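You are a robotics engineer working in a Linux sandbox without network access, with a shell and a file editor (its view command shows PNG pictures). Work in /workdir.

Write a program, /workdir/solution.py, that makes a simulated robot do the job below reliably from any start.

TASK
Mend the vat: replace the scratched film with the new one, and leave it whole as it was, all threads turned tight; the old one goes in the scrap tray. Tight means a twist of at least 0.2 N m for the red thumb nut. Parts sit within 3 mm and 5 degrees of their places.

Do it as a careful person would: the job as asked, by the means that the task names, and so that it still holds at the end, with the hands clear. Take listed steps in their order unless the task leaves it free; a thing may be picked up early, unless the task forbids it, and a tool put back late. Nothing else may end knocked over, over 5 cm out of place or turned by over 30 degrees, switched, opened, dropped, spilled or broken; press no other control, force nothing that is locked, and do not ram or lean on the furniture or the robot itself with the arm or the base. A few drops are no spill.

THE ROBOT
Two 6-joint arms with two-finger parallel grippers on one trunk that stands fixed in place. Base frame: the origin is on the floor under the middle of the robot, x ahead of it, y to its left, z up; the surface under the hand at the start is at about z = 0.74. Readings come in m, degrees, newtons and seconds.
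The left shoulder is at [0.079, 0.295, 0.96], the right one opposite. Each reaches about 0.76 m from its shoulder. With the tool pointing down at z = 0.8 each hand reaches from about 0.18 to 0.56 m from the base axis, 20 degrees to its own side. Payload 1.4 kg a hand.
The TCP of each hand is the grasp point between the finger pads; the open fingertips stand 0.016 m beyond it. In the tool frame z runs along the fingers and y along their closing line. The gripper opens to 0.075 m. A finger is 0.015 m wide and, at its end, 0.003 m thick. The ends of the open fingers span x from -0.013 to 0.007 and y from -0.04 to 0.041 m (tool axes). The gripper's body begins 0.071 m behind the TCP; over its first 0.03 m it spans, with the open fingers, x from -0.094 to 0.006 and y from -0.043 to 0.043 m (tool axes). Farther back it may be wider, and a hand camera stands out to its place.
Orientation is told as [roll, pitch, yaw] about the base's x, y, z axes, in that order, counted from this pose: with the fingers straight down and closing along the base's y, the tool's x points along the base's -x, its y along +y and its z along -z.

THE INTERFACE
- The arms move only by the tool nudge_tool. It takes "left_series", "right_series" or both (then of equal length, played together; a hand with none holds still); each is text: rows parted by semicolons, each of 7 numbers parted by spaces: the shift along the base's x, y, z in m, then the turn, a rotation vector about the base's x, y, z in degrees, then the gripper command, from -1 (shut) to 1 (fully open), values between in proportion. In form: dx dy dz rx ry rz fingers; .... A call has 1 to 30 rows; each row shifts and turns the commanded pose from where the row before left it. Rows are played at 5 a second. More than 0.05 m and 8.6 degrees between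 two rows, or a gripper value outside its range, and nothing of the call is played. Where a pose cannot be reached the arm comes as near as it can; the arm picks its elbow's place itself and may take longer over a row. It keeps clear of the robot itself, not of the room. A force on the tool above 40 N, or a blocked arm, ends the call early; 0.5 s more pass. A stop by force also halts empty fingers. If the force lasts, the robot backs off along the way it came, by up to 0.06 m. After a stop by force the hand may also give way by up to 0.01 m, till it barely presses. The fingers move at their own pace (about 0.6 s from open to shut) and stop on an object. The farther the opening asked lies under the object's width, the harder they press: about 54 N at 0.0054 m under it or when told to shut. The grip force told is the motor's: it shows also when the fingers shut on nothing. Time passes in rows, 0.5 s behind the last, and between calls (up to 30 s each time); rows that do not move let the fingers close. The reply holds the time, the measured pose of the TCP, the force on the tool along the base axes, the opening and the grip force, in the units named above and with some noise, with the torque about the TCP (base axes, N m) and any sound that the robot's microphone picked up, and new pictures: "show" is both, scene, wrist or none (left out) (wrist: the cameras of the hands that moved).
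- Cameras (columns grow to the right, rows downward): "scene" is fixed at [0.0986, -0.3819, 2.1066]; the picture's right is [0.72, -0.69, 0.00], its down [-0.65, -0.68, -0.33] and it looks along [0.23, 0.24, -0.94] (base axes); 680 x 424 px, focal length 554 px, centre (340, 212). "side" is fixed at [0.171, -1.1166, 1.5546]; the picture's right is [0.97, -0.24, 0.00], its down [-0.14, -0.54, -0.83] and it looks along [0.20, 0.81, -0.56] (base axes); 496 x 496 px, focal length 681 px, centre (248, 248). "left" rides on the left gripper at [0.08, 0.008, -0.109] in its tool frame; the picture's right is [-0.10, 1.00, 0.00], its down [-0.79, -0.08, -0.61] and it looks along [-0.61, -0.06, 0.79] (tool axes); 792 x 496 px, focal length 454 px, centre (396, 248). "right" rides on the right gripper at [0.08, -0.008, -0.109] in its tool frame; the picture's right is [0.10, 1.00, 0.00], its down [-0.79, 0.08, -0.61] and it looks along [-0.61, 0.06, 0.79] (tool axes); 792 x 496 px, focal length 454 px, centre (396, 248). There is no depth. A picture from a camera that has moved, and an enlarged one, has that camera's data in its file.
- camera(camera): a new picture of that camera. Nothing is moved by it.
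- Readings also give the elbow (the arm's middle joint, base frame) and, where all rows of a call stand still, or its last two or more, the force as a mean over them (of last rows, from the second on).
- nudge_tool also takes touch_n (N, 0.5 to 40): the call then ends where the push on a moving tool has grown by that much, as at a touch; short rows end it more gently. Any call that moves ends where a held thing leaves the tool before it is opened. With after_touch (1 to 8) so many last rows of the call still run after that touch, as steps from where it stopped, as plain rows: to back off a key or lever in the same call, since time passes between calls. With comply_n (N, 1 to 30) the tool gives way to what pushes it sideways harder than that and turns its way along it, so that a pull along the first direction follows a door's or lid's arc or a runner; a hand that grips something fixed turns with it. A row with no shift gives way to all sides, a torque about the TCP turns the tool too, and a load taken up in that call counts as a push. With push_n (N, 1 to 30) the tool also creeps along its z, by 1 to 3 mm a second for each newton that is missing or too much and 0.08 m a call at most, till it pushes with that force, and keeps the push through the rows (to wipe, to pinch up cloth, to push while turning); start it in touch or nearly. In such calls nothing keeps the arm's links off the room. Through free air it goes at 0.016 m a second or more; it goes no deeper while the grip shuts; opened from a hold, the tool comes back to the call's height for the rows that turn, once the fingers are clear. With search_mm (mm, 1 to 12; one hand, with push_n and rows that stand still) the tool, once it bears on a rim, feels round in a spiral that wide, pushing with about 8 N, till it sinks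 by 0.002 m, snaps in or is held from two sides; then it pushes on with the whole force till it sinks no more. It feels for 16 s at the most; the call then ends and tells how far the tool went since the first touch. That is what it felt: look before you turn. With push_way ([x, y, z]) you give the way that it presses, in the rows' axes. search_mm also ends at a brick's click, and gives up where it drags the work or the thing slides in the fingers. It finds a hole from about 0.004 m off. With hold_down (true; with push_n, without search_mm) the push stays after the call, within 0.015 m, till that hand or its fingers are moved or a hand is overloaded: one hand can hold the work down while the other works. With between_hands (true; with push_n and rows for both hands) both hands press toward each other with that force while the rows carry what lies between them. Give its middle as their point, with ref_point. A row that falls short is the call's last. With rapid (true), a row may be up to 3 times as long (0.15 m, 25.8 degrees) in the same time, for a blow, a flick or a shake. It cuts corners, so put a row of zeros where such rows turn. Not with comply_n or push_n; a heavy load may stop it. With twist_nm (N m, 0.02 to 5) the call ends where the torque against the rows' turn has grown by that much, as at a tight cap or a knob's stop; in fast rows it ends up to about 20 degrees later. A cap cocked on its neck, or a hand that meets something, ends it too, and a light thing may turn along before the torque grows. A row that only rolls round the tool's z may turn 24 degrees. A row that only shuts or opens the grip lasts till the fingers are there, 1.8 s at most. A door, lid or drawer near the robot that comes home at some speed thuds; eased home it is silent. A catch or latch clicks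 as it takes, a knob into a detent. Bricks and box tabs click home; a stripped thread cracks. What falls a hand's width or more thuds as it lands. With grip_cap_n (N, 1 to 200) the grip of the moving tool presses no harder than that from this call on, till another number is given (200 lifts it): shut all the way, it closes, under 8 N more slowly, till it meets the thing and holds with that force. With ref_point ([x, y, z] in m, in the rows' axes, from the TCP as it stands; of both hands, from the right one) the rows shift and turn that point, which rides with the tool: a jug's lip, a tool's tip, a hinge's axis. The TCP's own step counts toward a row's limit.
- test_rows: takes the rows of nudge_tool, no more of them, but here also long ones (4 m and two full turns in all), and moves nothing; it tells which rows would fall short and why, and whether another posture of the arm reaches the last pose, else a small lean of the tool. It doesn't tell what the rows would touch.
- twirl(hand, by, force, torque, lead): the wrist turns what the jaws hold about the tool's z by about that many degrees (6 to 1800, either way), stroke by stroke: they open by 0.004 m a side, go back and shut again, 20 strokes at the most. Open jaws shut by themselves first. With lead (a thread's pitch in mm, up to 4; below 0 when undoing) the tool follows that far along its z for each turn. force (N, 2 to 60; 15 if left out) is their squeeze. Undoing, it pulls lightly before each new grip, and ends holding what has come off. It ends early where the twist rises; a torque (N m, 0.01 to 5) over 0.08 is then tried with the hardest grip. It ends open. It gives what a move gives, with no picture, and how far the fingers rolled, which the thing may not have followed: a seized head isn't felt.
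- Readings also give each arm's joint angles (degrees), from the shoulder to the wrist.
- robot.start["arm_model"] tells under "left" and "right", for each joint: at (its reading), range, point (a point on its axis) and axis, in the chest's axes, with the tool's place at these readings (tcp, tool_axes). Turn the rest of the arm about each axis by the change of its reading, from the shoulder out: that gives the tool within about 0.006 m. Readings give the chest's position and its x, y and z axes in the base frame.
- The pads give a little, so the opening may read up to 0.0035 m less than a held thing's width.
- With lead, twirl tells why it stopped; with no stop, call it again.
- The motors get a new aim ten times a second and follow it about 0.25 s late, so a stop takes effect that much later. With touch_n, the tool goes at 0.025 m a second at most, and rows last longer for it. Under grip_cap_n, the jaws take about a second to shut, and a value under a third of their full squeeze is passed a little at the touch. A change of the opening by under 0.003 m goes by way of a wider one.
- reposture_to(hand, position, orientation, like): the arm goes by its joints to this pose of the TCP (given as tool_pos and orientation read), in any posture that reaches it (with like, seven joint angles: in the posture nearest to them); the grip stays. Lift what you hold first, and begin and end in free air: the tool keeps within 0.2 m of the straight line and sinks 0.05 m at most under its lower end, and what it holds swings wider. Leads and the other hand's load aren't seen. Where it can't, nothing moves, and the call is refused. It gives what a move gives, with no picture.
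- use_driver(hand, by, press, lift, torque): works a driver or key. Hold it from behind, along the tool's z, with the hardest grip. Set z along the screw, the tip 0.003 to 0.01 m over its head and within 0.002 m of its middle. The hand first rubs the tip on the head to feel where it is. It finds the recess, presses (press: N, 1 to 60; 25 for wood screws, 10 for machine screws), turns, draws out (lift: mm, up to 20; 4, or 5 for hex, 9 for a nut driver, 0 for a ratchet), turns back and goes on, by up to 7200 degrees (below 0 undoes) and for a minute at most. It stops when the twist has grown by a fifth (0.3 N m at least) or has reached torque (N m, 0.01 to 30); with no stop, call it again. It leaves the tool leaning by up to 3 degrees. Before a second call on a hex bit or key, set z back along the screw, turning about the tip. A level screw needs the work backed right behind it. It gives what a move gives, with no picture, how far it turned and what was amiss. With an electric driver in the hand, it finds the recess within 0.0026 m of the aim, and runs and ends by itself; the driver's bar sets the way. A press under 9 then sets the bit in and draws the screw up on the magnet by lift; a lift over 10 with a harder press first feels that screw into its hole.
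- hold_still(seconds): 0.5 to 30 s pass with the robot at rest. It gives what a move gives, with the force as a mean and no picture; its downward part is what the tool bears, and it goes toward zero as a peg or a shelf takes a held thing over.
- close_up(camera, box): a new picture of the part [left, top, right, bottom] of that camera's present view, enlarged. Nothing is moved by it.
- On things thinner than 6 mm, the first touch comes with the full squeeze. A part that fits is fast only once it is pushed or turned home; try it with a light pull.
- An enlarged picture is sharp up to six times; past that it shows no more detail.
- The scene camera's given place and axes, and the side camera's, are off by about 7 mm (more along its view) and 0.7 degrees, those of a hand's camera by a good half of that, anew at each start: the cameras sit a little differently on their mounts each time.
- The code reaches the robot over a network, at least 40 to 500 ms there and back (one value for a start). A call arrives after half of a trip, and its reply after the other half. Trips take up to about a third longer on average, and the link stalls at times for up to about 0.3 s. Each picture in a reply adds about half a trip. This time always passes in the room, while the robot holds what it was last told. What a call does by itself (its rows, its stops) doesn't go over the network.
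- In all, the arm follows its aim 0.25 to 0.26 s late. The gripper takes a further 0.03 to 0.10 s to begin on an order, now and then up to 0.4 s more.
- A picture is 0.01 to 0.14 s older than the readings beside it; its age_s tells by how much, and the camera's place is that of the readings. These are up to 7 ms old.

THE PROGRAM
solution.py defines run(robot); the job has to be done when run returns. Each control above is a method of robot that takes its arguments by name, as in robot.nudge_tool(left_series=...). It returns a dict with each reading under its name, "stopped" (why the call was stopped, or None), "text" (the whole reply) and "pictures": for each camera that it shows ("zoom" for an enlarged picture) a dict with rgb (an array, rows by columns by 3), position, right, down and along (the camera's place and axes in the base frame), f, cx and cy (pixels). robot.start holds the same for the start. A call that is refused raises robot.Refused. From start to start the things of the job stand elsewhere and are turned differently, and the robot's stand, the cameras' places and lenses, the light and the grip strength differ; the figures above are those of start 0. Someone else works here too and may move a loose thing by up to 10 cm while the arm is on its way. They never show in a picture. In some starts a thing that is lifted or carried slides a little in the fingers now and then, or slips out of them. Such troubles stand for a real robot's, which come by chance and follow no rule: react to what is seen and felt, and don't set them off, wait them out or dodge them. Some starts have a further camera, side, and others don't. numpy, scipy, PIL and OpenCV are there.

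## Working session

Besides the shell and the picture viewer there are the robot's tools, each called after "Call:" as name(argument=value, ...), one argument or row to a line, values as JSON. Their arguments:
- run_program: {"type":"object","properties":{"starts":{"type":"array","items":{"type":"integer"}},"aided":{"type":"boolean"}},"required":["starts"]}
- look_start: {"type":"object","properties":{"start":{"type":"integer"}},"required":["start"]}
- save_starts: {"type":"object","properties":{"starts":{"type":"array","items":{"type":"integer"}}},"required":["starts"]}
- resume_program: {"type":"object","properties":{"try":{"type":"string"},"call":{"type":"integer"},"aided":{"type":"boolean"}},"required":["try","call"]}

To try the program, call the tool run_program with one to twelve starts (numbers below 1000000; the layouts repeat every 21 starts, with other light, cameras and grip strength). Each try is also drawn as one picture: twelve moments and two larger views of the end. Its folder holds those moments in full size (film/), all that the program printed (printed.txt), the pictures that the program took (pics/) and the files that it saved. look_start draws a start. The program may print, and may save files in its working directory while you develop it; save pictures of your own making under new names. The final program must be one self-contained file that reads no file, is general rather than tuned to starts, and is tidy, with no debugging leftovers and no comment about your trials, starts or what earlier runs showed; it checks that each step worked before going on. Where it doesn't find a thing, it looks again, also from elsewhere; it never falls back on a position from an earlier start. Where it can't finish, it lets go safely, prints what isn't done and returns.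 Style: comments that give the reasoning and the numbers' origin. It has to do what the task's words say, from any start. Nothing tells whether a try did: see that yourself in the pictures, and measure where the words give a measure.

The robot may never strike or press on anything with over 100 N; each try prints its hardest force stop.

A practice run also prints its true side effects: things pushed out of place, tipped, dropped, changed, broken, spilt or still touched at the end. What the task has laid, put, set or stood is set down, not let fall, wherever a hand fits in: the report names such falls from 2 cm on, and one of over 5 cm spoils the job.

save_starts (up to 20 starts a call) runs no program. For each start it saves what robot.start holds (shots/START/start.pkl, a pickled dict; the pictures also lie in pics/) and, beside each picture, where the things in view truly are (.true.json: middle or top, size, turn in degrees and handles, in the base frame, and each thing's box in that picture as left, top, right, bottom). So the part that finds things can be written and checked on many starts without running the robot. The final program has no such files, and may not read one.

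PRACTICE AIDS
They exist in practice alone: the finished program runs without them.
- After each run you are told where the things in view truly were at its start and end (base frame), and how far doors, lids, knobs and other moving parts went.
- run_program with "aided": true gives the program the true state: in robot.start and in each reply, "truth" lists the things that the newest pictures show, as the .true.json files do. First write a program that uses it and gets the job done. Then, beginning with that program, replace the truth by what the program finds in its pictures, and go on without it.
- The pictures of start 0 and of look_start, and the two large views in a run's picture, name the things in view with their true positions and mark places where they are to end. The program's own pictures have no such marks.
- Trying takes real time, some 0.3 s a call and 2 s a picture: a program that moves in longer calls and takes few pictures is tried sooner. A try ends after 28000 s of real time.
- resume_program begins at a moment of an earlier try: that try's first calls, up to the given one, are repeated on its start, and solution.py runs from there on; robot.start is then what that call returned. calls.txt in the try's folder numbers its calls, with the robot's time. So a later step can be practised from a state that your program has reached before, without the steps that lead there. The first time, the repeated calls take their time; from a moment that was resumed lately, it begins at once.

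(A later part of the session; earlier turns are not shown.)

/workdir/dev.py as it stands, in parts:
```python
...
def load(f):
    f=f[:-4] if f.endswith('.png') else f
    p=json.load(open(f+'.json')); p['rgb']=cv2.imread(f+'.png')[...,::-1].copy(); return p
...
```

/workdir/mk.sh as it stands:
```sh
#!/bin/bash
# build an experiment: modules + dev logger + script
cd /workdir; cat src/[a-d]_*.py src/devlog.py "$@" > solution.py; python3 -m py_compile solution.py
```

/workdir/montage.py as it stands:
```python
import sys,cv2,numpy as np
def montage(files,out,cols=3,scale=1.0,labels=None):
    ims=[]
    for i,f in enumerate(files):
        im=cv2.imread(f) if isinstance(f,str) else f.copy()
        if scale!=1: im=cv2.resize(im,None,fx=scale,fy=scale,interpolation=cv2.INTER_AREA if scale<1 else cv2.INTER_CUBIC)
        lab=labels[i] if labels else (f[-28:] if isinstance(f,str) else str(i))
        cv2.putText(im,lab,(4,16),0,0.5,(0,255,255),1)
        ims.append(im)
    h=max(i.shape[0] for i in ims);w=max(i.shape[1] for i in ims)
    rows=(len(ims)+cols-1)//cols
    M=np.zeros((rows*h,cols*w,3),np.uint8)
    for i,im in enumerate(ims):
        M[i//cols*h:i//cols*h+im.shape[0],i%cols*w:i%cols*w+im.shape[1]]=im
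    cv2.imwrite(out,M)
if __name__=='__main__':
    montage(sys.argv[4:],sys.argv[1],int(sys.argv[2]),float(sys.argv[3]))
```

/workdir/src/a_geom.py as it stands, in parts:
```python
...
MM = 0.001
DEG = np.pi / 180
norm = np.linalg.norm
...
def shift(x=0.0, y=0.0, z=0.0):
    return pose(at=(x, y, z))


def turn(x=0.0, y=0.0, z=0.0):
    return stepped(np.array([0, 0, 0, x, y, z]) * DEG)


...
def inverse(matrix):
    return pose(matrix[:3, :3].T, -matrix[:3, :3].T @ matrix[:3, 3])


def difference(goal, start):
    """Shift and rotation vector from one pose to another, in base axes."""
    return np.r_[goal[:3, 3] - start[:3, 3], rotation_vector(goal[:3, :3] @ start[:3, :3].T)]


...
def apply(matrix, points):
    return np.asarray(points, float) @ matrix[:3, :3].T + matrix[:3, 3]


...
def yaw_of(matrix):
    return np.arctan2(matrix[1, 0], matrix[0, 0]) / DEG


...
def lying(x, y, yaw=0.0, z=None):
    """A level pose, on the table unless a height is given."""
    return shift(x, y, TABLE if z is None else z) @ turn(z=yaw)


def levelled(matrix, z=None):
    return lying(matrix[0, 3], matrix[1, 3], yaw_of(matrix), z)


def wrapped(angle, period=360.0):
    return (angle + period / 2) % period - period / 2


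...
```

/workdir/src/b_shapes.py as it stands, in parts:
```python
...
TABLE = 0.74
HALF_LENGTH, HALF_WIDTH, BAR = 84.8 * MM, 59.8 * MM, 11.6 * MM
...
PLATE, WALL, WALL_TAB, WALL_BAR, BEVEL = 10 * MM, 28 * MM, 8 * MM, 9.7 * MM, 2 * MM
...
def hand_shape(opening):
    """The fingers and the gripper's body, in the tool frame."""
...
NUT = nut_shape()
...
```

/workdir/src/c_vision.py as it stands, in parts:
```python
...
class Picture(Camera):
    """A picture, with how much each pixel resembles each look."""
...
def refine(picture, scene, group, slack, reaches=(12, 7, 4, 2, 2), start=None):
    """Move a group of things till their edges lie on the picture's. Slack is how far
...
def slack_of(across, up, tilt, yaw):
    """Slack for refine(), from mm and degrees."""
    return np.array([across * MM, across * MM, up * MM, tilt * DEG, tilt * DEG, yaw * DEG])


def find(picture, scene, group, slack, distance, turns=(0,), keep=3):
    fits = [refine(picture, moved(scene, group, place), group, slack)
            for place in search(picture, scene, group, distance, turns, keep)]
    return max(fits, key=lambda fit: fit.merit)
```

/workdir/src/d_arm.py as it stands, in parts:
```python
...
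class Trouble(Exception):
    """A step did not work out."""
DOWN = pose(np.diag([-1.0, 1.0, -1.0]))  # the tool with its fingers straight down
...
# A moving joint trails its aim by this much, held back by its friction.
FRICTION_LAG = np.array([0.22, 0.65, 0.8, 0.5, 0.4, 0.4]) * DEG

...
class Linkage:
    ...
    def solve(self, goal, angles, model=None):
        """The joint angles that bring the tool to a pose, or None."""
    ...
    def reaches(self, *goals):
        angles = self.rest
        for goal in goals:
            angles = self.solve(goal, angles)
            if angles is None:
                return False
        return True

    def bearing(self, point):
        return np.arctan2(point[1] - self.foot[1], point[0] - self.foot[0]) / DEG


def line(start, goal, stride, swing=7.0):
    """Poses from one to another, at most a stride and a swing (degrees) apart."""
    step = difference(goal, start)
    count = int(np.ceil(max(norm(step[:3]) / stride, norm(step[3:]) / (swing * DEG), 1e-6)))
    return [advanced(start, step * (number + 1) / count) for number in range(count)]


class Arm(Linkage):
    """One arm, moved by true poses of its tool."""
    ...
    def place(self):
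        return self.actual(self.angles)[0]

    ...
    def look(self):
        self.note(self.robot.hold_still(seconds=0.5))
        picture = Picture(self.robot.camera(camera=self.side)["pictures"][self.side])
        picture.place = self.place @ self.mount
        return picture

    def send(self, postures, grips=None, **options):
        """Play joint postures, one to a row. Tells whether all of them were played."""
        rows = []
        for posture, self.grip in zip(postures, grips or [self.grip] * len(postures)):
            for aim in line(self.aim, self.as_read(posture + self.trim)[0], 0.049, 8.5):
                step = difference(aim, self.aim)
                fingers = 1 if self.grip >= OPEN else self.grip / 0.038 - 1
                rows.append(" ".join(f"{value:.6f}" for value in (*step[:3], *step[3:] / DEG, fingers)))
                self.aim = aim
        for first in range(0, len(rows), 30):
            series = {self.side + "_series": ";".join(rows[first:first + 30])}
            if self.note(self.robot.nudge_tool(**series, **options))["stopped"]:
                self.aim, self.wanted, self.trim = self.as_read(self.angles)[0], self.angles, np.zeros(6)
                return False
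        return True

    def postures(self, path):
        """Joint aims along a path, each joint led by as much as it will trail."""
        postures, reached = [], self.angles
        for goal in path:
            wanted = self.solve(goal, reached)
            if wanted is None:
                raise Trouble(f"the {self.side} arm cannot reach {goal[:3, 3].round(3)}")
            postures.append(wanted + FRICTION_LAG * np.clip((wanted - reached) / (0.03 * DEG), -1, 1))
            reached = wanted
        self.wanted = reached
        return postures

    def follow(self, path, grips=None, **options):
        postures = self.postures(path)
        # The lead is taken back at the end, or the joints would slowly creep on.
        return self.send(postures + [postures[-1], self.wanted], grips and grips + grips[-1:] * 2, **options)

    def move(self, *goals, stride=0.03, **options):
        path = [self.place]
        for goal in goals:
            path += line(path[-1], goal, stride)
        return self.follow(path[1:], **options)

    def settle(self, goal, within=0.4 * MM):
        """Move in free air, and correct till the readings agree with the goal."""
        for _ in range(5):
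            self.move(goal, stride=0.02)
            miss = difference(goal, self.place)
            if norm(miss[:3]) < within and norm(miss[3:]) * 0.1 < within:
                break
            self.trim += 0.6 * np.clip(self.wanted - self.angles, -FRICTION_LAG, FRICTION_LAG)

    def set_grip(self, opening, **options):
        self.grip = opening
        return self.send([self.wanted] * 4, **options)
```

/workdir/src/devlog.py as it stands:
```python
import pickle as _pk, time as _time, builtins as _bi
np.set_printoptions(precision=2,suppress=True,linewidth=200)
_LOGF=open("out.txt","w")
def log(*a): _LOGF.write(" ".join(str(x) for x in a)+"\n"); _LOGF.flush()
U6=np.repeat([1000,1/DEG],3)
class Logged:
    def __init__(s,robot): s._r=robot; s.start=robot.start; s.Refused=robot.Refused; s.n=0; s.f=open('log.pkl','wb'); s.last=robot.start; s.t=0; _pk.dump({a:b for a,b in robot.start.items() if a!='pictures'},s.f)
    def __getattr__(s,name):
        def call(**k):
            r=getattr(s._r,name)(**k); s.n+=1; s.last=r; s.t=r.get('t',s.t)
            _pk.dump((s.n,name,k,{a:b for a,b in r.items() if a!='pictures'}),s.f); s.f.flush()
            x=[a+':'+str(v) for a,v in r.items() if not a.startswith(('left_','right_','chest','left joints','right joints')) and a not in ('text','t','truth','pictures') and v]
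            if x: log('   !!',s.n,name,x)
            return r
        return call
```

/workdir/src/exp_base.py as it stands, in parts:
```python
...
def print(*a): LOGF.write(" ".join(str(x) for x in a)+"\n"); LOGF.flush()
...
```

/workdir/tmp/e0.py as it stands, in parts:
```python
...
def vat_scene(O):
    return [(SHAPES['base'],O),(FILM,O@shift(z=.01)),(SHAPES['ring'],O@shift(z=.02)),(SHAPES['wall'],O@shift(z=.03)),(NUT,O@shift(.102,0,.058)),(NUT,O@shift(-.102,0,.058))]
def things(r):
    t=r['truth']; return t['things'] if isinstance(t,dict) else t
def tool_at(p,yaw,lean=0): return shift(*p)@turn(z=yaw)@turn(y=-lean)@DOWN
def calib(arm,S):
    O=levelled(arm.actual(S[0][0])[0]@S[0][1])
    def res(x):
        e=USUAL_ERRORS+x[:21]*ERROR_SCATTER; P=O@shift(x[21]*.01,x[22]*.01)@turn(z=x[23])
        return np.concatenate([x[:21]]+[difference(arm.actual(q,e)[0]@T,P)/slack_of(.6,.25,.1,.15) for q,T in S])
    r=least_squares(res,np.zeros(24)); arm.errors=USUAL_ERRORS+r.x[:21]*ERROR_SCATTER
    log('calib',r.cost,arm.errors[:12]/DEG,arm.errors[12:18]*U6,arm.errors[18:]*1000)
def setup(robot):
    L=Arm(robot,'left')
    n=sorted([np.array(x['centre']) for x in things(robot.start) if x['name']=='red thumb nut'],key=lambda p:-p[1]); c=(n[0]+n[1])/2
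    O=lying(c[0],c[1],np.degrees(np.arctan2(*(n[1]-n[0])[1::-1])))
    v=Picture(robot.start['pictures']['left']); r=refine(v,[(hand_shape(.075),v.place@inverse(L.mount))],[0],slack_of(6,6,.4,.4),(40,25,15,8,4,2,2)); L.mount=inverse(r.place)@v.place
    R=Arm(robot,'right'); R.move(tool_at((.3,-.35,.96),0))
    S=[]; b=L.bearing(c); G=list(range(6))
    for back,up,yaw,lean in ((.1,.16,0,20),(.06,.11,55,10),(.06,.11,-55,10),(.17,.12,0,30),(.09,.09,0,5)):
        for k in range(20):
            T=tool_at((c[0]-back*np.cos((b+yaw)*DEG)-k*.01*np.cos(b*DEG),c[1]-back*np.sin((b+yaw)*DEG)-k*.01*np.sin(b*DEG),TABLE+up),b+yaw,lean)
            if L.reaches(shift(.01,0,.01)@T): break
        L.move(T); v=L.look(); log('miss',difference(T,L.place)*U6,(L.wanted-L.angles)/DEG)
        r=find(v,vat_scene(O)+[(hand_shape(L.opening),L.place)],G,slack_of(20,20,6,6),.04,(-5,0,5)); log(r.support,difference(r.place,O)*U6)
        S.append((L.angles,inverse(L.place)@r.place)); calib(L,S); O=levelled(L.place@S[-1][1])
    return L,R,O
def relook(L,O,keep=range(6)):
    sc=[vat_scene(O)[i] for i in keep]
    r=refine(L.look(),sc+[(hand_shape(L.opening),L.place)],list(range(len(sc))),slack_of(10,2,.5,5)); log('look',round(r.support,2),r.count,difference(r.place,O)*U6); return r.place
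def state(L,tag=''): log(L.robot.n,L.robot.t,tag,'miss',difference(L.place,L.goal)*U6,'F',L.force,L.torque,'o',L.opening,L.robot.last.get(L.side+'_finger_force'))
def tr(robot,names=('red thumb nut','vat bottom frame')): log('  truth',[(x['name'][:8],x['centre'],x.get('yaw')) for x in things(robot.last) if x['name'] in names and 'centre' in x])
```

```bash
cd /workdir
python3 - <<'EOF'
s=open('src/d_arm.py').read()
s=s.replace("np.array([0.22, 0.65, 0.8, 0.5, 0.4, 0.4]) * DEG","np.array([0.18, 0.45, 0.4, 0.25, 0.25, 0.25]) * DEG")
a=s.index("    def postures(self, path):"); b=s.index("    def set_grip(")
s=s[:a]+'''    def follow(self, path, grips=None, **options):
        """Go along poses, one to a row, each joint led by as much as it will trail."""
        postures, reached = [], self.wanted
        for goal in path:
            wanted = self.solve(goal, reached)
            if wanted is None:
                raise Trouble(f"the {self.side} arm cannot reach {goal[:3, 3].round(3)}")
            postures.append(wanted + FRICTION_LAG * np.clip((wanted - reached) / (0.1 * DEG), -1, 1))
            reached = wanted
        self.wanted = reached
        return self.send(postures + [postures[-1], reached], grips and grips + grips[-1:] * 2, **options)

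    def move(self, *goals, stride=0.03, **options):
        path = [self.goal]
        for goal in goals:
            path += line(path[-1], goal, stride)
        return self.follow(path[1:], **options)

    def settle(self, goal, within=0.5 * MM):
        """Move in free air, then lean on the joints till the readings agree with the goal.
        They stick and slip by up to a millimetre, so this takes a few tries."""
        self.move(goal, stride=0.02)
        urge = np.zeros(6)
        for attempt in range(12):
            miss = difference(goal, self.place) * (1, 1, 0.6, 0.03, 0.03, 0.1)
            if norm(miss) < within * (1 + attempt / 10):
                break
            urge = np.clip(urge + self.wanted - self.angles, -2.5 * FRICTION_LAG, 2.5 * FRICTION_LAG)
            self.send([self.wanted + urge])
        log('   settle',attempt,difference(self.place,goal)*U6,urge/DEG)

'''+s[b:]
open('src/d_arm.py','w').write(s)
s=open('tmp/e0.py').read()
a=s.index("def setup("); b=s.index("def relook")
s=s[:a]+'''def cal_arm(L,robot,O):
    c=O[:3,3]
    v=Picture(robot.start['pictures'][L.side]); r=refine(v,[(hand_shape(.075),v.place@inverse(L.mount))],[0],slack_of(6,6,.4,.4),(40,25,15,8,4,2,2)); L.mount=inverse(r.place)@v.place
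    S=[]; b=L.bearing(c); G=list(range(6))
    for back,up,yaw,lean in ((.1,.16,0,20),(.06,.11,55,10),(.06,.11,-55,10),(.17,.12,0,30)):
        for k in range(20):
            T=tool_at((c[0]-back*np.cos((b+yaw)*DEG)-k*.01*np.cos(b*DEG),c[1]-back*np.sin((b+yaw)*DEG)-k*.01*np.sin(b*DEG),TABLE+up),b+yaw,lean)
            if L.reaches(shift(.01,0,.01)@T): break
        L.move(T); v=L.look()
        r=find(v,vat_scene(O)+[(hand_shape(L.opening),L.place)],G,slack_of(20,20,6,6),.04,(-5,0,5))
        S.append((L.angles,inverse(L.place)@r.place)); calib(L,S); O=levelled(L.place@S[-1][1])
    return O
def setup(robot):
    L=Arm(robot,'left');R=Arm(robot,'right')
    n=sorted([np.array(x['centre']) for x in things(robot.start) if x['name']=='red thumb nut'],key=lambda p:-p[1]); c=(n[0]+n[1])/2
    O=lying(c[0],c[1],np.degrees(np.arctan2(*(n[1]-n[0])[1::-1])))
    R.move(tool_at((.3,-.35,.96),0)); OL=cal_arm(L,robot,O); L.move(tool_at((.3,.38,.96),0)); OR=cal_arm(R,robot,O)
    return L,R,OL,OR
TOUCH=shift(-.001,0,-.015)  # flat tip centre -> TCP
def bar_grasp(O,x,top,depth,bar,yaw,lean):
    # lowest fingertip corner is depth under the top
    return O@shift(x,-HALF_WIDTH+bar/2,top-depth)@turn(z=yaw)@turn(y=-lean)@DOWN@shift(-.0063 if lean>0 else 0,0,-.015)
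'''+s[b:]
open('tmp/e0.py','w').write(s)
EOF
cat > tmp/e1.py <<'EOF'
def run(robot):
    robot=Logged(robot); L,R,O,OR=setup(robot)
    g=lambda:bar_grasp(OR,.06,.058,.014,WALL_BAR,180,25)
    R.grip=.03; R.settle(shift(z=.035)@g(),.001); OR=relook(R,OR); R.settle(g()); R.set_grip(0); state(R,'held'); tr(robot)
    nut=lambda: apply(O,(-.102,0,.058+.003+.015)); b=L.bearing(nut())
    L.grip=.036
    L.settle(tool_at(nut()+(0,0,.025),b-50,0),.001); state(L)
    O=relook(L,O)
    for k in range(12):
        z=np.array([0,0,k*.0005])
        L.settle(tool_at(nut()+z,b-90,0),.0007)
        L.set_grip(0); state(L,'shut')
        if k==0:
            for a in (-87,-84,-80,-75,-65,-55): L.follow([tool_at(nut(),b+a,0)]); state(L,a)
        L.follow([tool_at(nut()+z+(0,0,(a+90)/180*.0005),b+a,0) for a in np.arange(-52.5 if k==0 else -82.5,91,7.5)]); state(L,'turned')
        L.set_grip(.036)
        L.follow([tool_at(nut()+z,b+a,0) for a in np.arange(82.5,-91,-7.5)])
        O=relook(L,O,range(4)); tr(robot)
EOF
./mk.sh tmp/e0.py tmp/e1.py
```

```text
(no output)
```

Call:
run_program(
  starts=[9],
  aided=true,
)

```text
start 9: the program ran to its end; ended at 303 s after 168 calls; force stops 0; side effects: vat wall is still touched; picture: runs/013_start9/film.png
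truly, at the start (base frame, m): vat bottom frame middle [0.418, 0.117, 0.774], turned -110.0 degrees; new film middle [0.337, 0.336, 0.745], turned -79.0 degrees; sealing ring middle [0.418, 0.117, 0.765], turned -110.0 degrees; vat wall middle [0.418, 0.117, 0.784], turned -110.0 degrees; red thumb nut middle [0.454, 0.212, 0.805], turned -110.0 degrees; red thumb nut middle [0.382, 0.021, 0.805], turned -110.0 degrees; scratched film middle [0.418, 0.117, 0.755], turned -110.0 degrees; scrap tray top [0.391, -0.204, 0.744], turned -107.0 degrees; scrap tray middle [0.391, -0.204, 0.752], turned -107.0 degrees; vat leaflet middle [0.676, 0.118, 0.873], turned -90.0 degrees
truly, at the end (base frame, m): vat bottom frame middle [0.416, 0.119, 0.774], turned -109.0 degrees; new film middle [0.337, 0.336, 0.745], turned -79.0 degrees; sealing ring middle [0.416, 0.119, 0.765], turned -109.0 degrees; vat wall middle [0.417, 0.119, 0.784], turned -109.0 degrees; red thumb nut middle [0.449, 0.216, 0.811], turned -117.0 degrees; red thumb nut middle [0.383, 0.023, 0.805], turned -109.0 degrees; scratched film middle [0.416, 0.119, 0.755], turned -109.0 degrees; scrap tray top [0.391, -0.204, 0.744], turned -107.0 degrees; vat leaflet middle [0.676, 0.118, 0.873], turned -90.0 degrees; scrap tray middle [0.391, -0.204, 0.752], turned -107.0 degrees; timbered storey middle [0.44, 0.63, 0.763], turned -98.0 degrees; square keep middle [0.53, 0.63, 0.777], turned -84.0 degrees; keep roof middle [0.35, 0.63, 0.765], turned -86.0 degrees
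```

```bash
cd /workdir; cat $(ls -d runs/* | tail -1)/out.txt | grep -v calib | sed -E 's/ +/ /g' | cut -c1-170 | head -90
```

```text
 settle 1 [ 0.32 -0.16 0.54 0.08 -0.08 0.05] [ 0.22 0.03 -0.01 -0.03 0.03 0.18]
look 0.72 544 [-1.62 1.84 0.12 0.15 0.09 0.15]
 settle 8 [-0.09 0.72 0.14 0.16 0.11 0.08] [ 0. 0.13 0.09 -0.11 -0.13 -0.04]
40 58.9 held miss [ 0.59 0.09 -0.43 0.12 0.03 -0.07] F [-0.3 -0.8 0.1] [ 0.19 -0.25 -0.1 ] o 0.0097 53.9
 truth [('vat bott', [0.417, 0.117, 0.774], -111.0), ('red thum', [0.453, 0.212, 0.805], -111.0), ('red thum', [0.382, 0.021, 0.805], -111.0)]
 settle 1 [ 0.82 0.01 0.42 -0.01 -0.22 0.19] [-0.05 0.09 0.08 -0.02 0.3 -0.13]
42 63.4 miss [ 0.82 0.02 0.42 -0.01 -0.22 0.19] F [ 1.2 -0.3 0.3] [0.01 0.03 0.01] o 0.036 0.1
look 0.78 552 [ 0.73 0.89 -0.41 0.06 -0.11 0.2 ]
 settle 1 [ 0.65 -0.15 0.26 0.05 0. 0.15] [ 0.1 -0.27 0.42 -0.46 -0.01 -0.05]
47 69.2 shut miss [-0.23 0.27 -0.29 -0.02 0.21 0.24] F [-0.6 0.5 -0.1] [-0.01 0.04 0.05] o 0.0255 53.9
48 70.3 -87 miss [-0.21 -0.09 -0.3 0.12 0.38 -1.35] F [-1.4 1.5 0.3] [-0.17 -0.23 -0.21] o 0.0255 53.8
49 71.5 -84 miss [-0.17 0.43 -0.43 0.18 0.45 -1.64] F [-1.2 0.5 0.7] [-0.1 -0.18 -0.28] o 0.0255 54.4
50 72.7 -80 miss [-0.23 0.37 -0.31 0.28 0.54 -2.13] F [-0.7 0.1 -0.1] [-0.11 -0.23 -0.27] o 0.0255 54.0
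51 73.8 -75 miss [-0.59 0.82 -0.4 0.28 0.46 -1.82] F [-0.3 1.6 0.2] [-0.1 -0.11 -0.22] o 0.0255 54.0
52 75.2 -65 miss [-0.87 0.83 -0.35 0.49 0.43 -0.7 ] F [-0.6 0.4 0. ] [-0.05 -0.09 -0.05] o 0.0255 54.0
53 76.6 -55 miss [-1.21 1.15 -0.26 0.48 0.24 -0.59] F [-0.2 -0.5 -0.1] [-0.02 0.16 -0.04] o 0.0255 53.9
54 81.6 turned miss [-0.82 -0.86 -0.86 -0.13 0.17 -0.37] F [-0.2 -0.2 -0.8] [-0.03 -0.15 0.05] o 0.0255 53.7
look 0.83 289 [-1.22 -1.06 0.46 0.12 0.11 -0.02]
 truth [('vat bott', [0.418, 0.117, 0.774], -110.0), ('red thum', [0.453, 0.212, 0.806], 67.0), ('red thum', [0.382, 0.021, 0.805], -110.0)]
 settle 3 [ 0.47 0.14 0.02 0.01 -0.19 0.05] [-0.06 0.26 0.09 -0.2 -0.15 -0.22]
63 95.1 shut miss [ 0.28 0.45 -0.1 0.03 -0.1 0.05] F [-0.3 -0.3 0.6] [-0.04 -0.05 0. ] o 0.0253 54.2
64 100.9 turned miss [-0.05 -0.02 -0.42 0.68 -0.28 -0.23] F [ 3.3 0.9 -1.1] [ 0.07 0.15 -0.02] o 0.0253 53.6
look 0.83 291 [ 0.12 -0.19 -0.27 0. -0.07 0.17]
 truth [('vat bott', [0.418, 0.117, 0.774], -110.0), ('red thum', [0.453, 0.213, 0.806], -113.0), ('red thum', [0.383, 0.021, 0.805], -110.0)]
 settle 1 [ 0.24 -0.19 -0.28 0.03 -0.1 -0.05] [-0.02 -0.13 0.11 -0.18 -0. -0.27]
71 112.8 shut miss [-0.16 -0.08 -0.51 0.04 0. 0.05] F [-0.4 0. 0.5] [-0.02 0. -0.01] o 0.0253 53.7
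72 118.7 turned miss [ 0.21 0.91 -0.8 0.49 -0.25 -0.14] F [5.7 0. 0.8] [ 0.12 0.45 -0.07] o 0.0253 54.0
look 0.83 293 [0.17 1.04 0.3 0.06 0.07 0.12]
 truth [('vat bott', [0.418, 0.117, 0.774], -110.0), ('red thum', [0.453, 0.213, 0.807], 66.0), ('red thum', [0.383, 0.021, 0.805], -110.0)]
 settle 3 [-0.43 0.22 -0.05 -0.18 -0.26 -0.25] [-0.21 -0.49 0.35 -0.36 0.16 -0.54]
81 132.1 shut miss [-0.62 -0.29 -0.02 -0.15 -0.06 -0.16] F [0.1 0.8 0.7] [-0.06 0.01 -0.05] o 0.0253 54.4
82 137.9 turned miss [ 0.04 2.1 -0.33 0.69 -0.28 0.17] F [ 2.1 -0.1 0. ] [ 0.15 0.34 -0.03] o 0.0253 53.5
look 0.83 293 [-0.37 -0.14 -0.12 0.06 0.06 0.06]
 truth [('vat bott', [0.418, 0.117, 0.774], -110.0), ('red thum', [0.452, 0.213, 0.807], -114.0), ('red thum', [0.383, 0.021, 0.805], -110.0)]
 settle 0 [-0.62 -0.13 -0.15 0.08 0.19 -0.05] [0. 0. 0. 0. 0. 0.]
88 149.2 shut miss [-0.42 -0.23 -0.05 0.08 0.19 -0.05] F [-1. 1.1 0.8] [-0.02 -0.01 -0.02] o 0.0253 54.0
89 155.2 turned miss [-0.16 0.44 -0.29 0.69 -0.28 -0.13] F [-0.4 0.6 -1.2] [ 0. 0.02 -0.05] o 0.0252 54.3
look 0.83 290 [ 0.09 0.17 -0.19 0.11 -0.02 0.1 ]
 truth [('vat bott', [0.418, 0.117, 0.774], -110.0), ('red thum', [0.452, 0.213, 0.808], 65.0), ('red thum', [0.383, 0.022, 0.805], -110.0)]
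 settle 7 [ 0.29 0.01 0.11 -0.24 0.05 0.04] [-0.23 0.07 0.23 -0.29 -0.24 -0.39]
102 171.8 shut miss [-0.12 -0.71 0. -0.24 0.05 -0.06] F [-1. -0.5 0.1] [ 0.01 -0.01 0. ] o 0.0252 54.3
103 177.7 turned miss [-0.25 1.67 -0.17 0.89 -0.31 -0.12] F [2.4 0.4 0.3] [ 0.06 0.02 -0.04] o 0.0252 53.5
look 0.83 296 [ 0.07 0.65 0.17 0.02 -0.07 0.24]
 truth [('vat bott', [0.417, 0.118, 0.774], -110.0), ('red thum', [0.452, 0.214, 0.808], -115.0), ('red thum', [0.383, 0.022, 0.805], -110.0)]
 settle 4 [ 0.31 0.24 0.3 -0.06 -0.08 0.05] [-0.4 0.19 -0.2 -0.14 -0.09 -0.27]
113 192.0 shut miss [ 0. -0.59 0.32 -0.07 -0.18 -0.15] F [1.9 0.7 1.2] [ 0.03 0.18 -0.01] o 0.0252 54.0
114 197.8 turned miss [-0.32 1.51 0.08 0.8 -0.3 -0.12] F [ 1.5 -1.2 0.5] [ 0.15 0.01 -0.01] o 0.0252 54.0
look 0.83 294 [-0.44 0.22 -0.24 -0.07 0.02 0.08]
 truth [('vat bott', [0.417, 0.118, 0.774], -110.0), ('red thum', [0.452, 0.214, 0.809], 65.0), ('red thum', [0.383, 0.022, 0.805], -110.0)]
 settle 4 [-0.04 0.46 0.63 0.17 0.08 -0.04] [-0.19 0.28 -0.2 0.03 0.19 -0.58]
124 212.0 shut miss [-0.06 -0.88 0.84 0.16 -0.02 -0.24] F [1. 0.6 0.1] [ 0.01 0.05 -0.03] o 0.0252 54.0
125 217.8 turned miss [-0.49 1.65 0.33 0.72 -0.09 0.17] F [-1. 0.4 -0.7] [ 0.05 -0.03 0.02] o 0.0252 54.5
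look 0.82 295 [ 0.08 0.2 -0.04 0.07 0.11 0.27]
 truth [('vat bott', [0.417, 0.118, 0.774], -109.0), ('red thum', [0.451, 0.214, 0.809], -115.0), ('red thum', [0.383, 0.022, 0.805], -109.0)]
 settle 3 [ 0.59 0.04 0.35 -0.33 0.06 0.13] [-0.45 0.7 -0.25 -0.29 -0.27 -0.51]
134 231.3 shut miss [-0.22 -0.37 -0.13 -0.36 -0.04 0.13] F [1.2 0.1 0.4] [0.06 0.03 0.01] o 0.0251 53.6
135 237.1 turned miss [-0.16 0.46 -0.34 0.89 -0.32 -0.12] F [2. 0.2 0.1] [ 0.06 0.17 -0.03] o 0.0251 53.7
look 0.81 297 [-0.09 0.24 0.25 -0.06 0.07 0.01]
 truth [('vat bott', [0.417, 0.118, 0.774], -109.0), ('red thum', [0.451, 0.215, 0.81], 63.0), ('red thum', [0.383, 0.022, 0.805], -109.0)]
 settle 2 [-0.7 -0.42 -0.19 -0.03 0.11 0.05] [-0.28 0.11 -0.36 -0.26 0.06 -0.17]
143 249.8 shut miss [-0.92 -1.66 0.13 -0.04 0.01 -0.15] F [ 1.6 -0.9 0.5] [0.03 0.17 0.04] o 0.025 54.0
144 255.6 turned miss [-0.54 1.56 -0.44 0.99 -0.33 -0.11] F [1.2 1.3 1.3] [ 0.11 0.03 -0.01] o 0.025 54.6
look 0.81 295 [-0.43 -0.09 -0.18 0.05 -0.03 0.04]
 truth [('vat bott', [0.417, 0.119, 0.774], -109.0), ('red thum', [0.45, 0.215, 0.81], -117.0), ('red thum', [0.383, 0.022, 0.805], -109.0)]
 settle 2 [ 0.15 0.64 0.36 -0.01 0.21 0.14] [-0.3 0.78 -0.6 0.13 0.06 -0.4 ]
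152 268.3 shut miss [-0.36 -0.6 0.58 -0.03 0.11 0.05] F [ 1.2 -0.3 -0.2] [-0.02 0.01 -0.01] o 0.0251 53.9
153 274.1 turned miss [-1.11 1.89 0.06 0.97 -0.34 0.39] F [-0.1 0.3 1. ] [ 0.16 0.21 -0.01] o 0.0251 53.3
look 0.81 296 [-0.14 0.23 0.13 0.04 0.03 0.22]
 truth [('vat bott', [0.416, 0.119, 0.774], -109.0), ('red thum', [0.45, 0.215, 0.811], 63.0), ('red thum', [0.383, 0.023, 0.805], -109.0)]
 settle 4 [ 0.2 -0.11 -0.82 0.19 0.17 -0.15] [-0.19 0.63 -0.47 -0.06 0.16 -0.28]
163 288.6 shut miss [-0.41 -1.24 -0.93 0.19 0.17 -0.25] F [ 1. -0.1 0.7] [-0.01 0. -0.07] o 0.0251 54.3
164 294.4 turned miss [-1.23 1.39 -0.94 1. -0.33 -0.21] F [0.7 1.2 0.6] [0.14 0.2 0.01] o 0.025 54.2
look 0.79 298 [-0.18 0.51 0.19 0.05 -0. 0.05]
 truth [('vat bott', [0.416, 0.119, 0.774], -109.0), ('red thum', [0.449, 0.216, 0.811], -117.0), ('red thum', [0.383, 0.023, 0.805], -109.0)]
```

```bash
cd /workdir
cat > src/devlog.py <<'EOF'
import pickle as _pk, time as _time, os as _os
np.set_printoptions(precision=2,suppress=True,linewidth=200)
_LOGF=open("out.txt","w"); _QUIET=[False]
def log(*a):
    if not _QUIET[0]: _LOGF.write(" ".join(" ".join(str(x) for x in a).split())+"\n"); _LOGF.flush()
U6=np.repeat([1000,1/DEG],3)
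def _pack(r):
    return {**r,'pictures':{k:{**p,'rgb':cv2.imencode('.png',np.asarray(p['rgb'],'uint8'))[1]} for k,p in r.get('pictures',{}).items()}}
def _unpack(r):
    return {**r,'pictures':{k:{**p,'rgb':cv2.imdecode(p['rgb'],1)} for k,p in r.get('pictures',{}).items()}}
def readlog(d):
    f=open(d+'/log.pkl','rb'); st=_pk.load(f); L=[]
    while True:
        try: L.append(_pk.load(f))
        except Exception: return st,L
class Logged:
    """Logs every call; with replay=(folder, n) answers the first n calls from an earlier log."""
    def __init__(s,robot,replay=None):
        s._r=robot; s.start=robot.start; s.Refused=robot.Refused; s.n=0; s.f=open('log.pkl','wb'); s.t=0; s.old=[]
        if replay:
            st,L=readlog('/workdir/runs/'+replay[0]); s.start=_unpack(st); s.old=L[:replay[1]]; _QUIET[0]=True
        s.last=s.start; _pk.dump(_pack(s.start),s.f)
    def __getattr__(s,name):
        if name.startswith('_'): raise AttributeError(name)
        def call(**k):
            t0=_time.time()
            if s.n<len(s.old):
                assert s.old[s.n][1]==name,(s.n,name); r=_unpack(s.old[s.n][3])
            else: _QUIET[0]=False; r=getattr(s._r,name)(**k)
            s.n+=1; s.last={**s.last,**r}; s.t=r.get('t',s.t); r['real']=_time.time()-t0
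            _pk.dump((s.n,name,k,_pack(r)),s.f); s.f.flush()
            x=[a+':'+str(v) for a,v in r.items() if not a.startswith(('left_','right_','chest','left joints','right joints')) and a not in ('text','t','truth','pictures','real') and v]
            if x: log('   !!',s.n,name,x)
            return r
        return call
EOF
python3 - <<'EOF'
import os; exec(open('dev.py').read()); os.chdir('tmp'); exec(open('../src/devlog.py').read()); os.chdir('..')
d='runs/013_start9'; st,L=readlog(d); fs=sorted(f for f in glob.glob(d+'/pics/*.png') if '000_' not in f)
st['pictures']={k:load(d+'/pics/000_'+k) for k in('left','right','scene')}
f=open(d+'/log.pkl','wb'); pickle.dump(_pack(st),f)
for n,name,k,r in L:
    if name=='camera': r['pictures']={k['camera']:load(fs.pop(0))}
    pickle.dump((n,name,k,_pack(r)),f)
print(fs)
EOF
sed -i "s/Logged(robot)/Logged(robot,('013_start9',168))/" tmp/e1.py
cat >> tmp/e1.py <<'EOF'
    h=.006
    for k in range(8):
        at=lambda a,dz=0: tool_at(nut()+(0,0,h+dz),b+a,0)
        A=-90+180*np.cumsum([.5,1,1,1,1,1,1,1,.5])/8
        L.follow([at(-90)]*2+[at(a,(a+90)/360000) for a in A],[0]*11,rapid=True); h+=.0005; state(L,'turned %.1f'%(h*1000))
        if h>.0074:
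            L.move(at(90,.004)); state(L,'pull'); L.look(); tr(robot)
            if L.place[2,3]>at(90,.003)[2,3]: 
                L.move(at(90,.01)); state(L,'pull'); L.look(); R.look(); tr(robot); break
            L.move(at(90))
        L.follow([at(90)]*3+[at(-a) for a in A],[.036]*12,rapid=True); state(L,'back')
EOF
./mk.sh tmp/e0.py tmp/e1.py
```

```text
[]
```

Call:
resume_program(
  try="013_start9",
  call=168,
  aided=true,
)

```text
start 9: the program ran to its end; ended at 350 s after 13 calls; force stops 0; side effects: vat wall is still touched; vat nut is still touched; picture: runs/014_start9/film.png
truly, at the start (base frame, m): vat bottom frame middle [0.418, 0.117, 0.774], turned -110.0 degrees; new film middle [0.337, 0.336, 0.745], turned -79.0 degrees; sealing ring middle [0.418, 0.117, 0.765], turned -110.0 degrees; vat wall middle [0.418, 0.117, 0.784], turned -110.0 degrees; red thumb nut middle [0.454, 0.212, 0.805], turned -110.0 degrees; red thumb nut middle [0.382, 0.021, 0.805], turned -110.0 degrees; scratched film middle [0.418, 0.117, 0.755], turned -110.0 degrees; scrap tray top [0.391, -0.204, 0.744], turned -107.0 degrees; scrap tray middle [0.391, -0.204, 0.752], turned -107.0 degrees; vat leaflet middle [0.676, 0.118, 0.873], turned -90.0 degrees
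truly, at the end (base frame, m): vat bottom frame middle [0.416, 0.12, 0.774], turned -109.0 degrees; new film middle [0.337, 0.336, 0.745], turned -79.0 degrees; sealing ring middle [0.416, 0.119, 0.765], turned -109.0 degrees; vat wall middle [0.416, 0.119, 0.784], turned -109.0 degrees; red thumb nut middle [0.447, 0.213, 0.823], turned 62.0 degrees; red thumb nut middle [0.383, 0.023, 0.805], turned -109.0 degrees; scratched film middle [0.416, 0.12, 0.755], turned -109.0 degrees; scrap tray top [0.391, -0.204, 0.744], turned -107.0 degrees; vat leaflet middle [0.676, 0.118, 0.873], turned -90.0 degrees; scrap tray middle [0.391, -0.204, 0.752], turned -107.0 degrees; timbered storey middle [0.44, 0.63, 0.763], turned -98.0 degrees; square keep middle [0.53, 0.63, 0.777], turned -84.0 degrees; keep roof middle [0.35, 0.63, 0.765], turned -86.0 degrees
```

```bash
cd /workdir; cat $(ls -d runs/* | tail -1)/out.txt | grep -v calib | cut -c1-170 | head -90
```

```text
169 317.7 turned 6.5 miss [-1.27 2.84 1.02 0.98 -0.43 0.09] F [-2.3 0.5 -1.2] [ 0.04 -0.01 0.02] o 0.025 54.7
170 324.5 back miss [-2.81 -1.11 0.08 -0.01 0.3 0.14] F [ 0.4 -0.4 0.3] [-0.01 0.04 -0.01] o 0.036 0.0
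171 331.1 turned 7.0 miss [-1.16 2.12 0.9 1. -0.33 -0.01] F [-0.5 0.2 -0.1] [ 0.05 -0.04 -0.03] o 0.025 53.6
172 337.9 back miss [-3.01 -0.72 1.19 0.09 0.28 0.05] F [-0.4 -0.1 0.2] [-0.03 -0.03 -0.02] o 0.036 0.1
173 344.5 turned 7.5 miss [-1.46 1.39 2.12 0.97 -0.43 0.09] F [-1.4 0.3 -0.4] [-0.01 0. 0.05] o 0.0251 53.9
174 345.6 pull miss [-1.57 -0.75 2.84 0.41 -0.14 0.06] F [ 1.4 0.4 -0.6] [ 0.04 -0.02 0.03] o 0.0251 54.1
truth [('vat bott', [0.416, 0.12, 0.774], -109.0), ('red thum', [0.448, 0.213, 0.817], 62.0), ('red thum', [0.383, 0.023, 0.805], -109.0)]
177 348.0 pull miss [-2.06 -0.97 2.21 0.23 -0.02 0.05] F [-0.3 0.1 0.6] [-0.02 0.01 -0.01] o 0.0251 54.2
truth [('vat bott', [0.416, 0.12, 0.774], -109.0), ('red thum', [0.447, 0.213, 0.823], 62.0), ('red thum', [0.383, 0.023, 0.805], -109.0)]
```

```bash
cd /workdir && cat >> dev.py <<'EOF'
_cwd=os.getcwd(); os.chdir('/workdir/tmp'); exec(open('/workdir/src/devlog.py').read()); os.chdir(_cwd)
log=print
EOF
python3 - <<'EOF'
exec(open('dev.py').read())
st,L=readlog('runs/014_start9')
for n,name,k,r in L[166:]: print(n,name,r.get('t'),round(r['real'],2))
EOF
ls -la --time-style=full-iso runs/014_start9 runs/014_start9/pics runs/013_start9 | cut -c25-; ls -la --time-style=full-iso runs/013_start9/pics/*.png | cut -c40- | awk '{print $2,$4}' | cut -c1-8,36- | tr '\n' ' '; python3 montage.py tmp/m1.jpg 2 1 $(ls runs/014_start9/pics/*.png | tail -3)
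```

```text
167 hold_still 302.8 0.0
168 camera None 0.01
169 nudge_tool 317.7 33.13
170 nudge_tool 324.5 14.15
171 nudge_tool 331.1 20.66
172 nudge_tool 337.9 18.28
173 nudge_tool 344.5 20.53
174 nudge_tool 345.6 3.32
175 hold_still 346.7 2.87
176 camera None 1.33
177 nudge_tool 348.0 3.33
178 hold_still 349.1 2.22
179 camera None 1.16
180 hold_still 350.2 2.99
181 camera None 2.26


t     4096 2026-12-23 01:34:43.749418767 +0000 .
t     4096 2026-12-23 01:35:59.297422379 +0000 ..
t     3600 1970-01-01 00:00:00.000000000 +0000 calls.txt
t     4096 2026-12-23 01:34:43.709418765 +0000 film
t  1553839 1970-01-01 00:00:00.000000000 +0000 film.png
t 13567111 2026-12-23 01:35:16.477420332 +0000 log.pkl
t     8620 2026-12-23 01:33:38.337415640 +0000 out.txt
t     4096 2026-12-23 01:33:38.214387620 +0000 pics
t        0 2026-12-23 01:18:04.151240810 +0000 printed.txt
t    36111 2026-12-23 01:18:03.611298665 +0000 solution.py



t     4096 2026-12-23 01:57:08.525483056 +0000 .
t     4096 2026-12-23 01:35:59.297422379 +0000 ..
t     3887 1970-01-01 00:00:00.000000000 +0000 calls.txt
t     4096 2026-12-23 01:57:08.505483055 +0000 film
t  1553272 1970-01-01 00:00:00.000000000 +0000 film.png
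t 15227340 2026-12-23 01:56:25.393480994 +0000 log.pkl
t     1023 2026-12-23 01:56:25.417480995 +0000 out.txt
t     4096 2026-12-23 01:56:25.341659905 +0000 pics
t        0 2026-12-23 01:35:59.804142995 +0000 printed.txt
t    37690 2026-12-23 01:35:59.307618115 +0000 solution.py



   4096 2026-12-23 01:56:25.341659905 +0000 .
   4096 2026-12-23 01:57:08.525483056 +0000 ..
    200 1970-01-01 00:00:00.000000000 +0000 202_left.json
 486767 1970-01-01 00:00:00.000000000 +0000 202_left.png
    196 1970-01-01 00:00:00.000000000 +0000 212_left.json
 499338 1970-01-01 00:00:00.000000000 +0000 212_left.png
    198 1970-01-01 00:00:00.000000000 +0000 215_left.json
 504061 1970-01-01 00:00:00.000000000 +0000 215_left.png
    198 1970-01-01 00:00:00.000000000 +0000 217_right.json
 590167 1970-01-01 00:00:00.000000000 +0000 217_right.png
00:00:00pics/000_left.png 00:00:00pics/000_right.png 00:00:00pics/000_scene.png 00:00:00pics/000_side.png 00:00:00pics/005_left.png 00:00:00pics/009_left.png 00:00:00pics/013_left.png 00:00:00pics/016_left.png 00:00:00pics/021_right.png 00:00:00pics/025_right.png 00:00:00pics/029_right.png 00:00:00pics/033_right.png 00:00:00pics/037_right.png 00:00:00pics/054_left.png 00:00:00pics/072_left.png 00:00:00pics/085_left.png 00:00:00pics/095_left.png 00:00:00pics/107_left.png 00:00:00pics/116_left.png 00:00:00pics/131_left.png 00:00:00pics/144_left.png 00:00:00pics/157_left.png 00:00:00pics/169_left.png 00:00:00pics/179_left.png 00:00:00pics/189_left.png 00:00:00pics/201_left.png 
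```

View /workdir/tmp/m1.jpg

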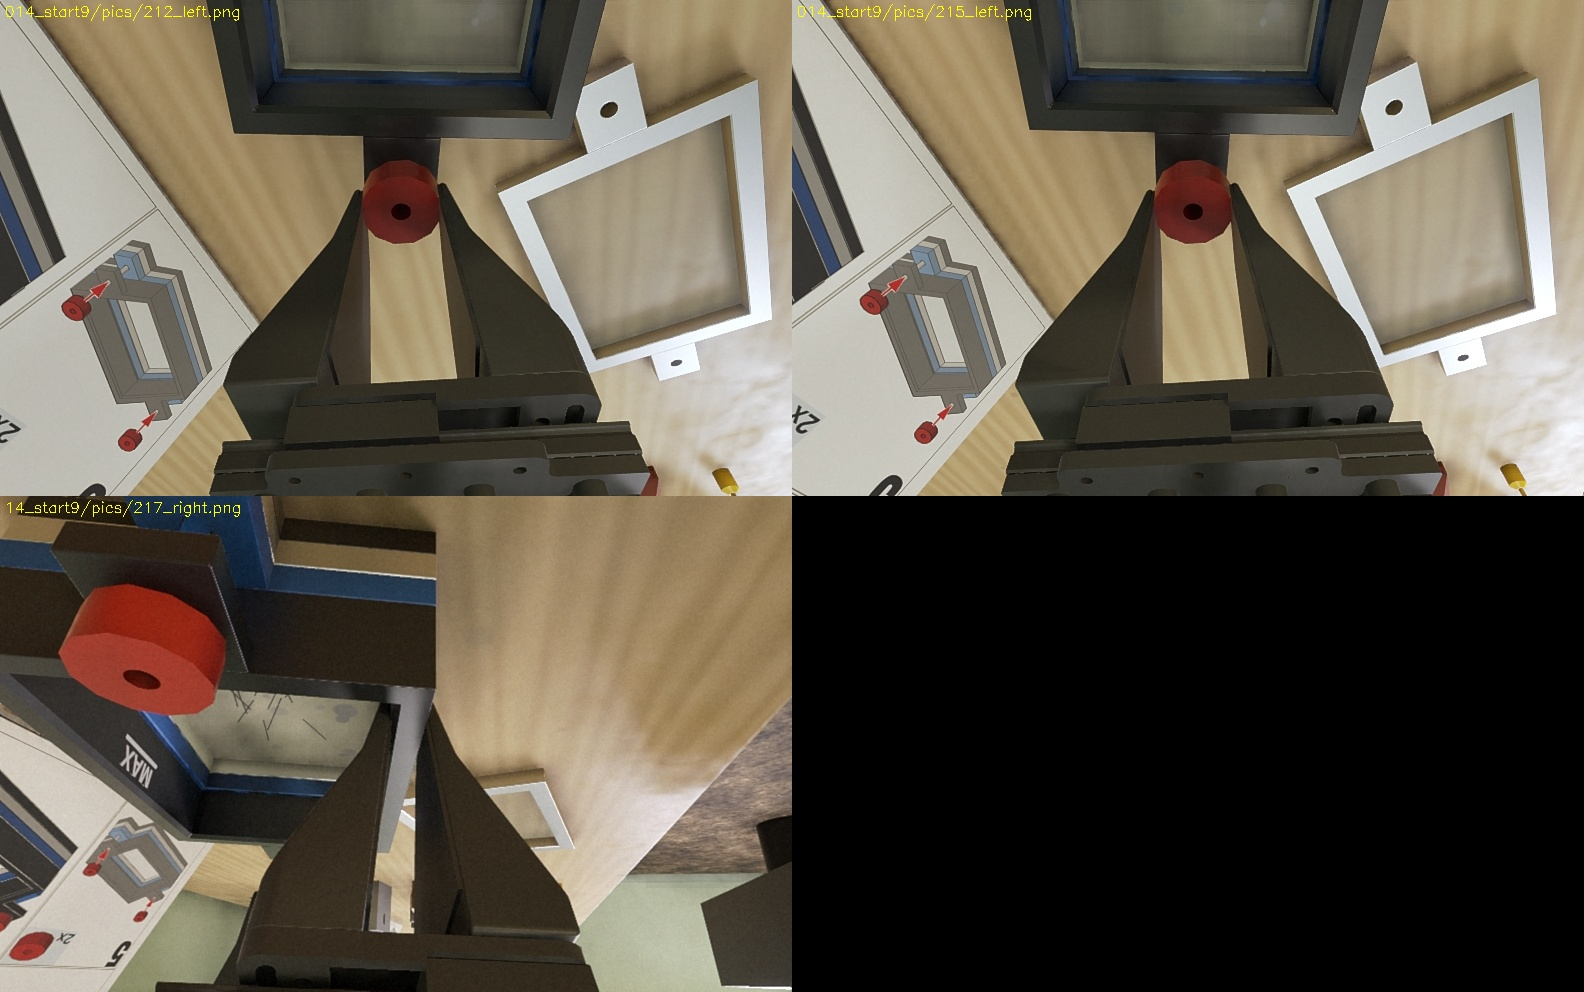

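```bash
cd /workdir
python3 - <<'EOF'
s=open('src/d_arm.py').read()
s=s.replace("""        rows = []
        for posture""","""        rows, longest = [], np.array([0.049, 8.5]) * (3 if options.get("rapid") else 1)
        for posture""").replace("0.049, 8.5):","*longest):")
open('src/d_arm.py','w').write(s)
EOF
cat > tmp/e1.py <<'EOF'
def run(robot):
    robot=Logged(robot)
    x0=[x for x in things(robot.start) if x['name']=='vat wall'][0]['centre'][0]
    turns,off,cage={.418:(9,0,1),.4:(7,1.5,1),.409:(6,3,1),.399:(5,1,0),.391:(4,2,1),.499:(8,4,0)}[min((.418,.4,.409,.399,.391,.499),key=lambda a:abs(a-x0))]; log('VAR',turns,off,cage)
    L,R,O,OR=setup(robot)
    g=lambda:bar_grasp(OR,.06,.058,.014,WALL_BAR,180,25)
    R.grip=.03; R.move(shift(z=.035)@g()); OR=relook(R,OR); R.settle(g(),.001); R.set_grip(0)
    nut=lambda: apply(O,(-.102,0,.058+.003+.015)); b=L.bearing(nut()); h=0; d=np.zeros(3)
    def tn(tag=''):
        r=robot.camera(camera='left'); T=things(r); n=max([x for x in T if x['name']=='red thumb nut'],key=lambda x:x['centre'][1]); w=[x for x in T if x['name']=='vat wall' and 'centre' in x][0]
        log('  NUT',tag,n['centre'],n.get('yaw'),n.get('tilt'),'vat',w['centre'],w['yaw'],w['tilt'],'hand',L.place[:3,3]*1000)
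    at=lambda a,dz=0: tool_at(nut()+d+(0,0,h+dz),b+a,0)
    L.grip=.036
    L.move(at(-90,.025)); O=relook(L,O); L.settle(at(-90),.0007); L.set_grip(0)
    L.follow([at(a) for a in np.arange(-82.5,91,7.5)]); h=.0005
    if cage: R.set_grip(.015)
    A=-90+180*np.cumsum([.5,1,1,1,1,1,1,1,.5])/8
    for k in range(turns*2-1):
        L.follow([at(90)]*2+[at(-a) for a in A]+[at(-90)]*3+[at(a,(a+90)/360000) for a in A],[.036]*12+[0]*11,rapid=True); h+=.0005; state(L,'turned %.1f real %.0f'%(h*1000,robot.last['real']))
        if k>9 or k%3==0: tn()
    L.move(at(90,.008),stride=.002); state(L,'pull'); tn('pulled')
    d=np.array([off*.001,0,0]) if turns>=6 else d
    L.settle(at(90,.0105-h) if turns>=6 else at(90)); L.move(at(90,-.004),stride=.001); state(L,'down'); tn('down')
    L.follow([at(-a,-.004) for a in np.arange(-82.5,91,7.5)]); h-=.0005; state(L,'started'); tn()
    L.set_grip(.036,grip_cap_n=20); d=d*0; L.move(at(-90)); tn('released')
    for k in range(22):
        ok=L.follow([at(-90)]*2+[at(a) for a in A]+[at(90)]*2,[.036]*12+[0],rapid=True)
        if L.opening<.02: return
        ok=L.follow([at(-a) for a in A],rapid=True,twist_nm=.15); h=max(0,h-.0005); state(L,'in %.1f real %.0f'%(h*1000,robot.last['real']))
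        if k%3==0 or not ok or h==0: tn()
        if h==0 and (not ok or L.torque[2]>.12): break
    R.set_grip(0); L.set_grip(.036,grip_cap_n=200); L.follow([at(a) for a in np.linspace(wrapped(yaw_of(L.goal@DOWN)-b),60,22)]); L.set_grip(0); tn('final')
    for a in range(57,10,-3):
        L.follow([at(a)]); state(L,a); tn()
        if L.torque[2]>1: break
EOF
./mk.sh tmp/e0.py tmp/e1.py
```

```text
(no output)
```

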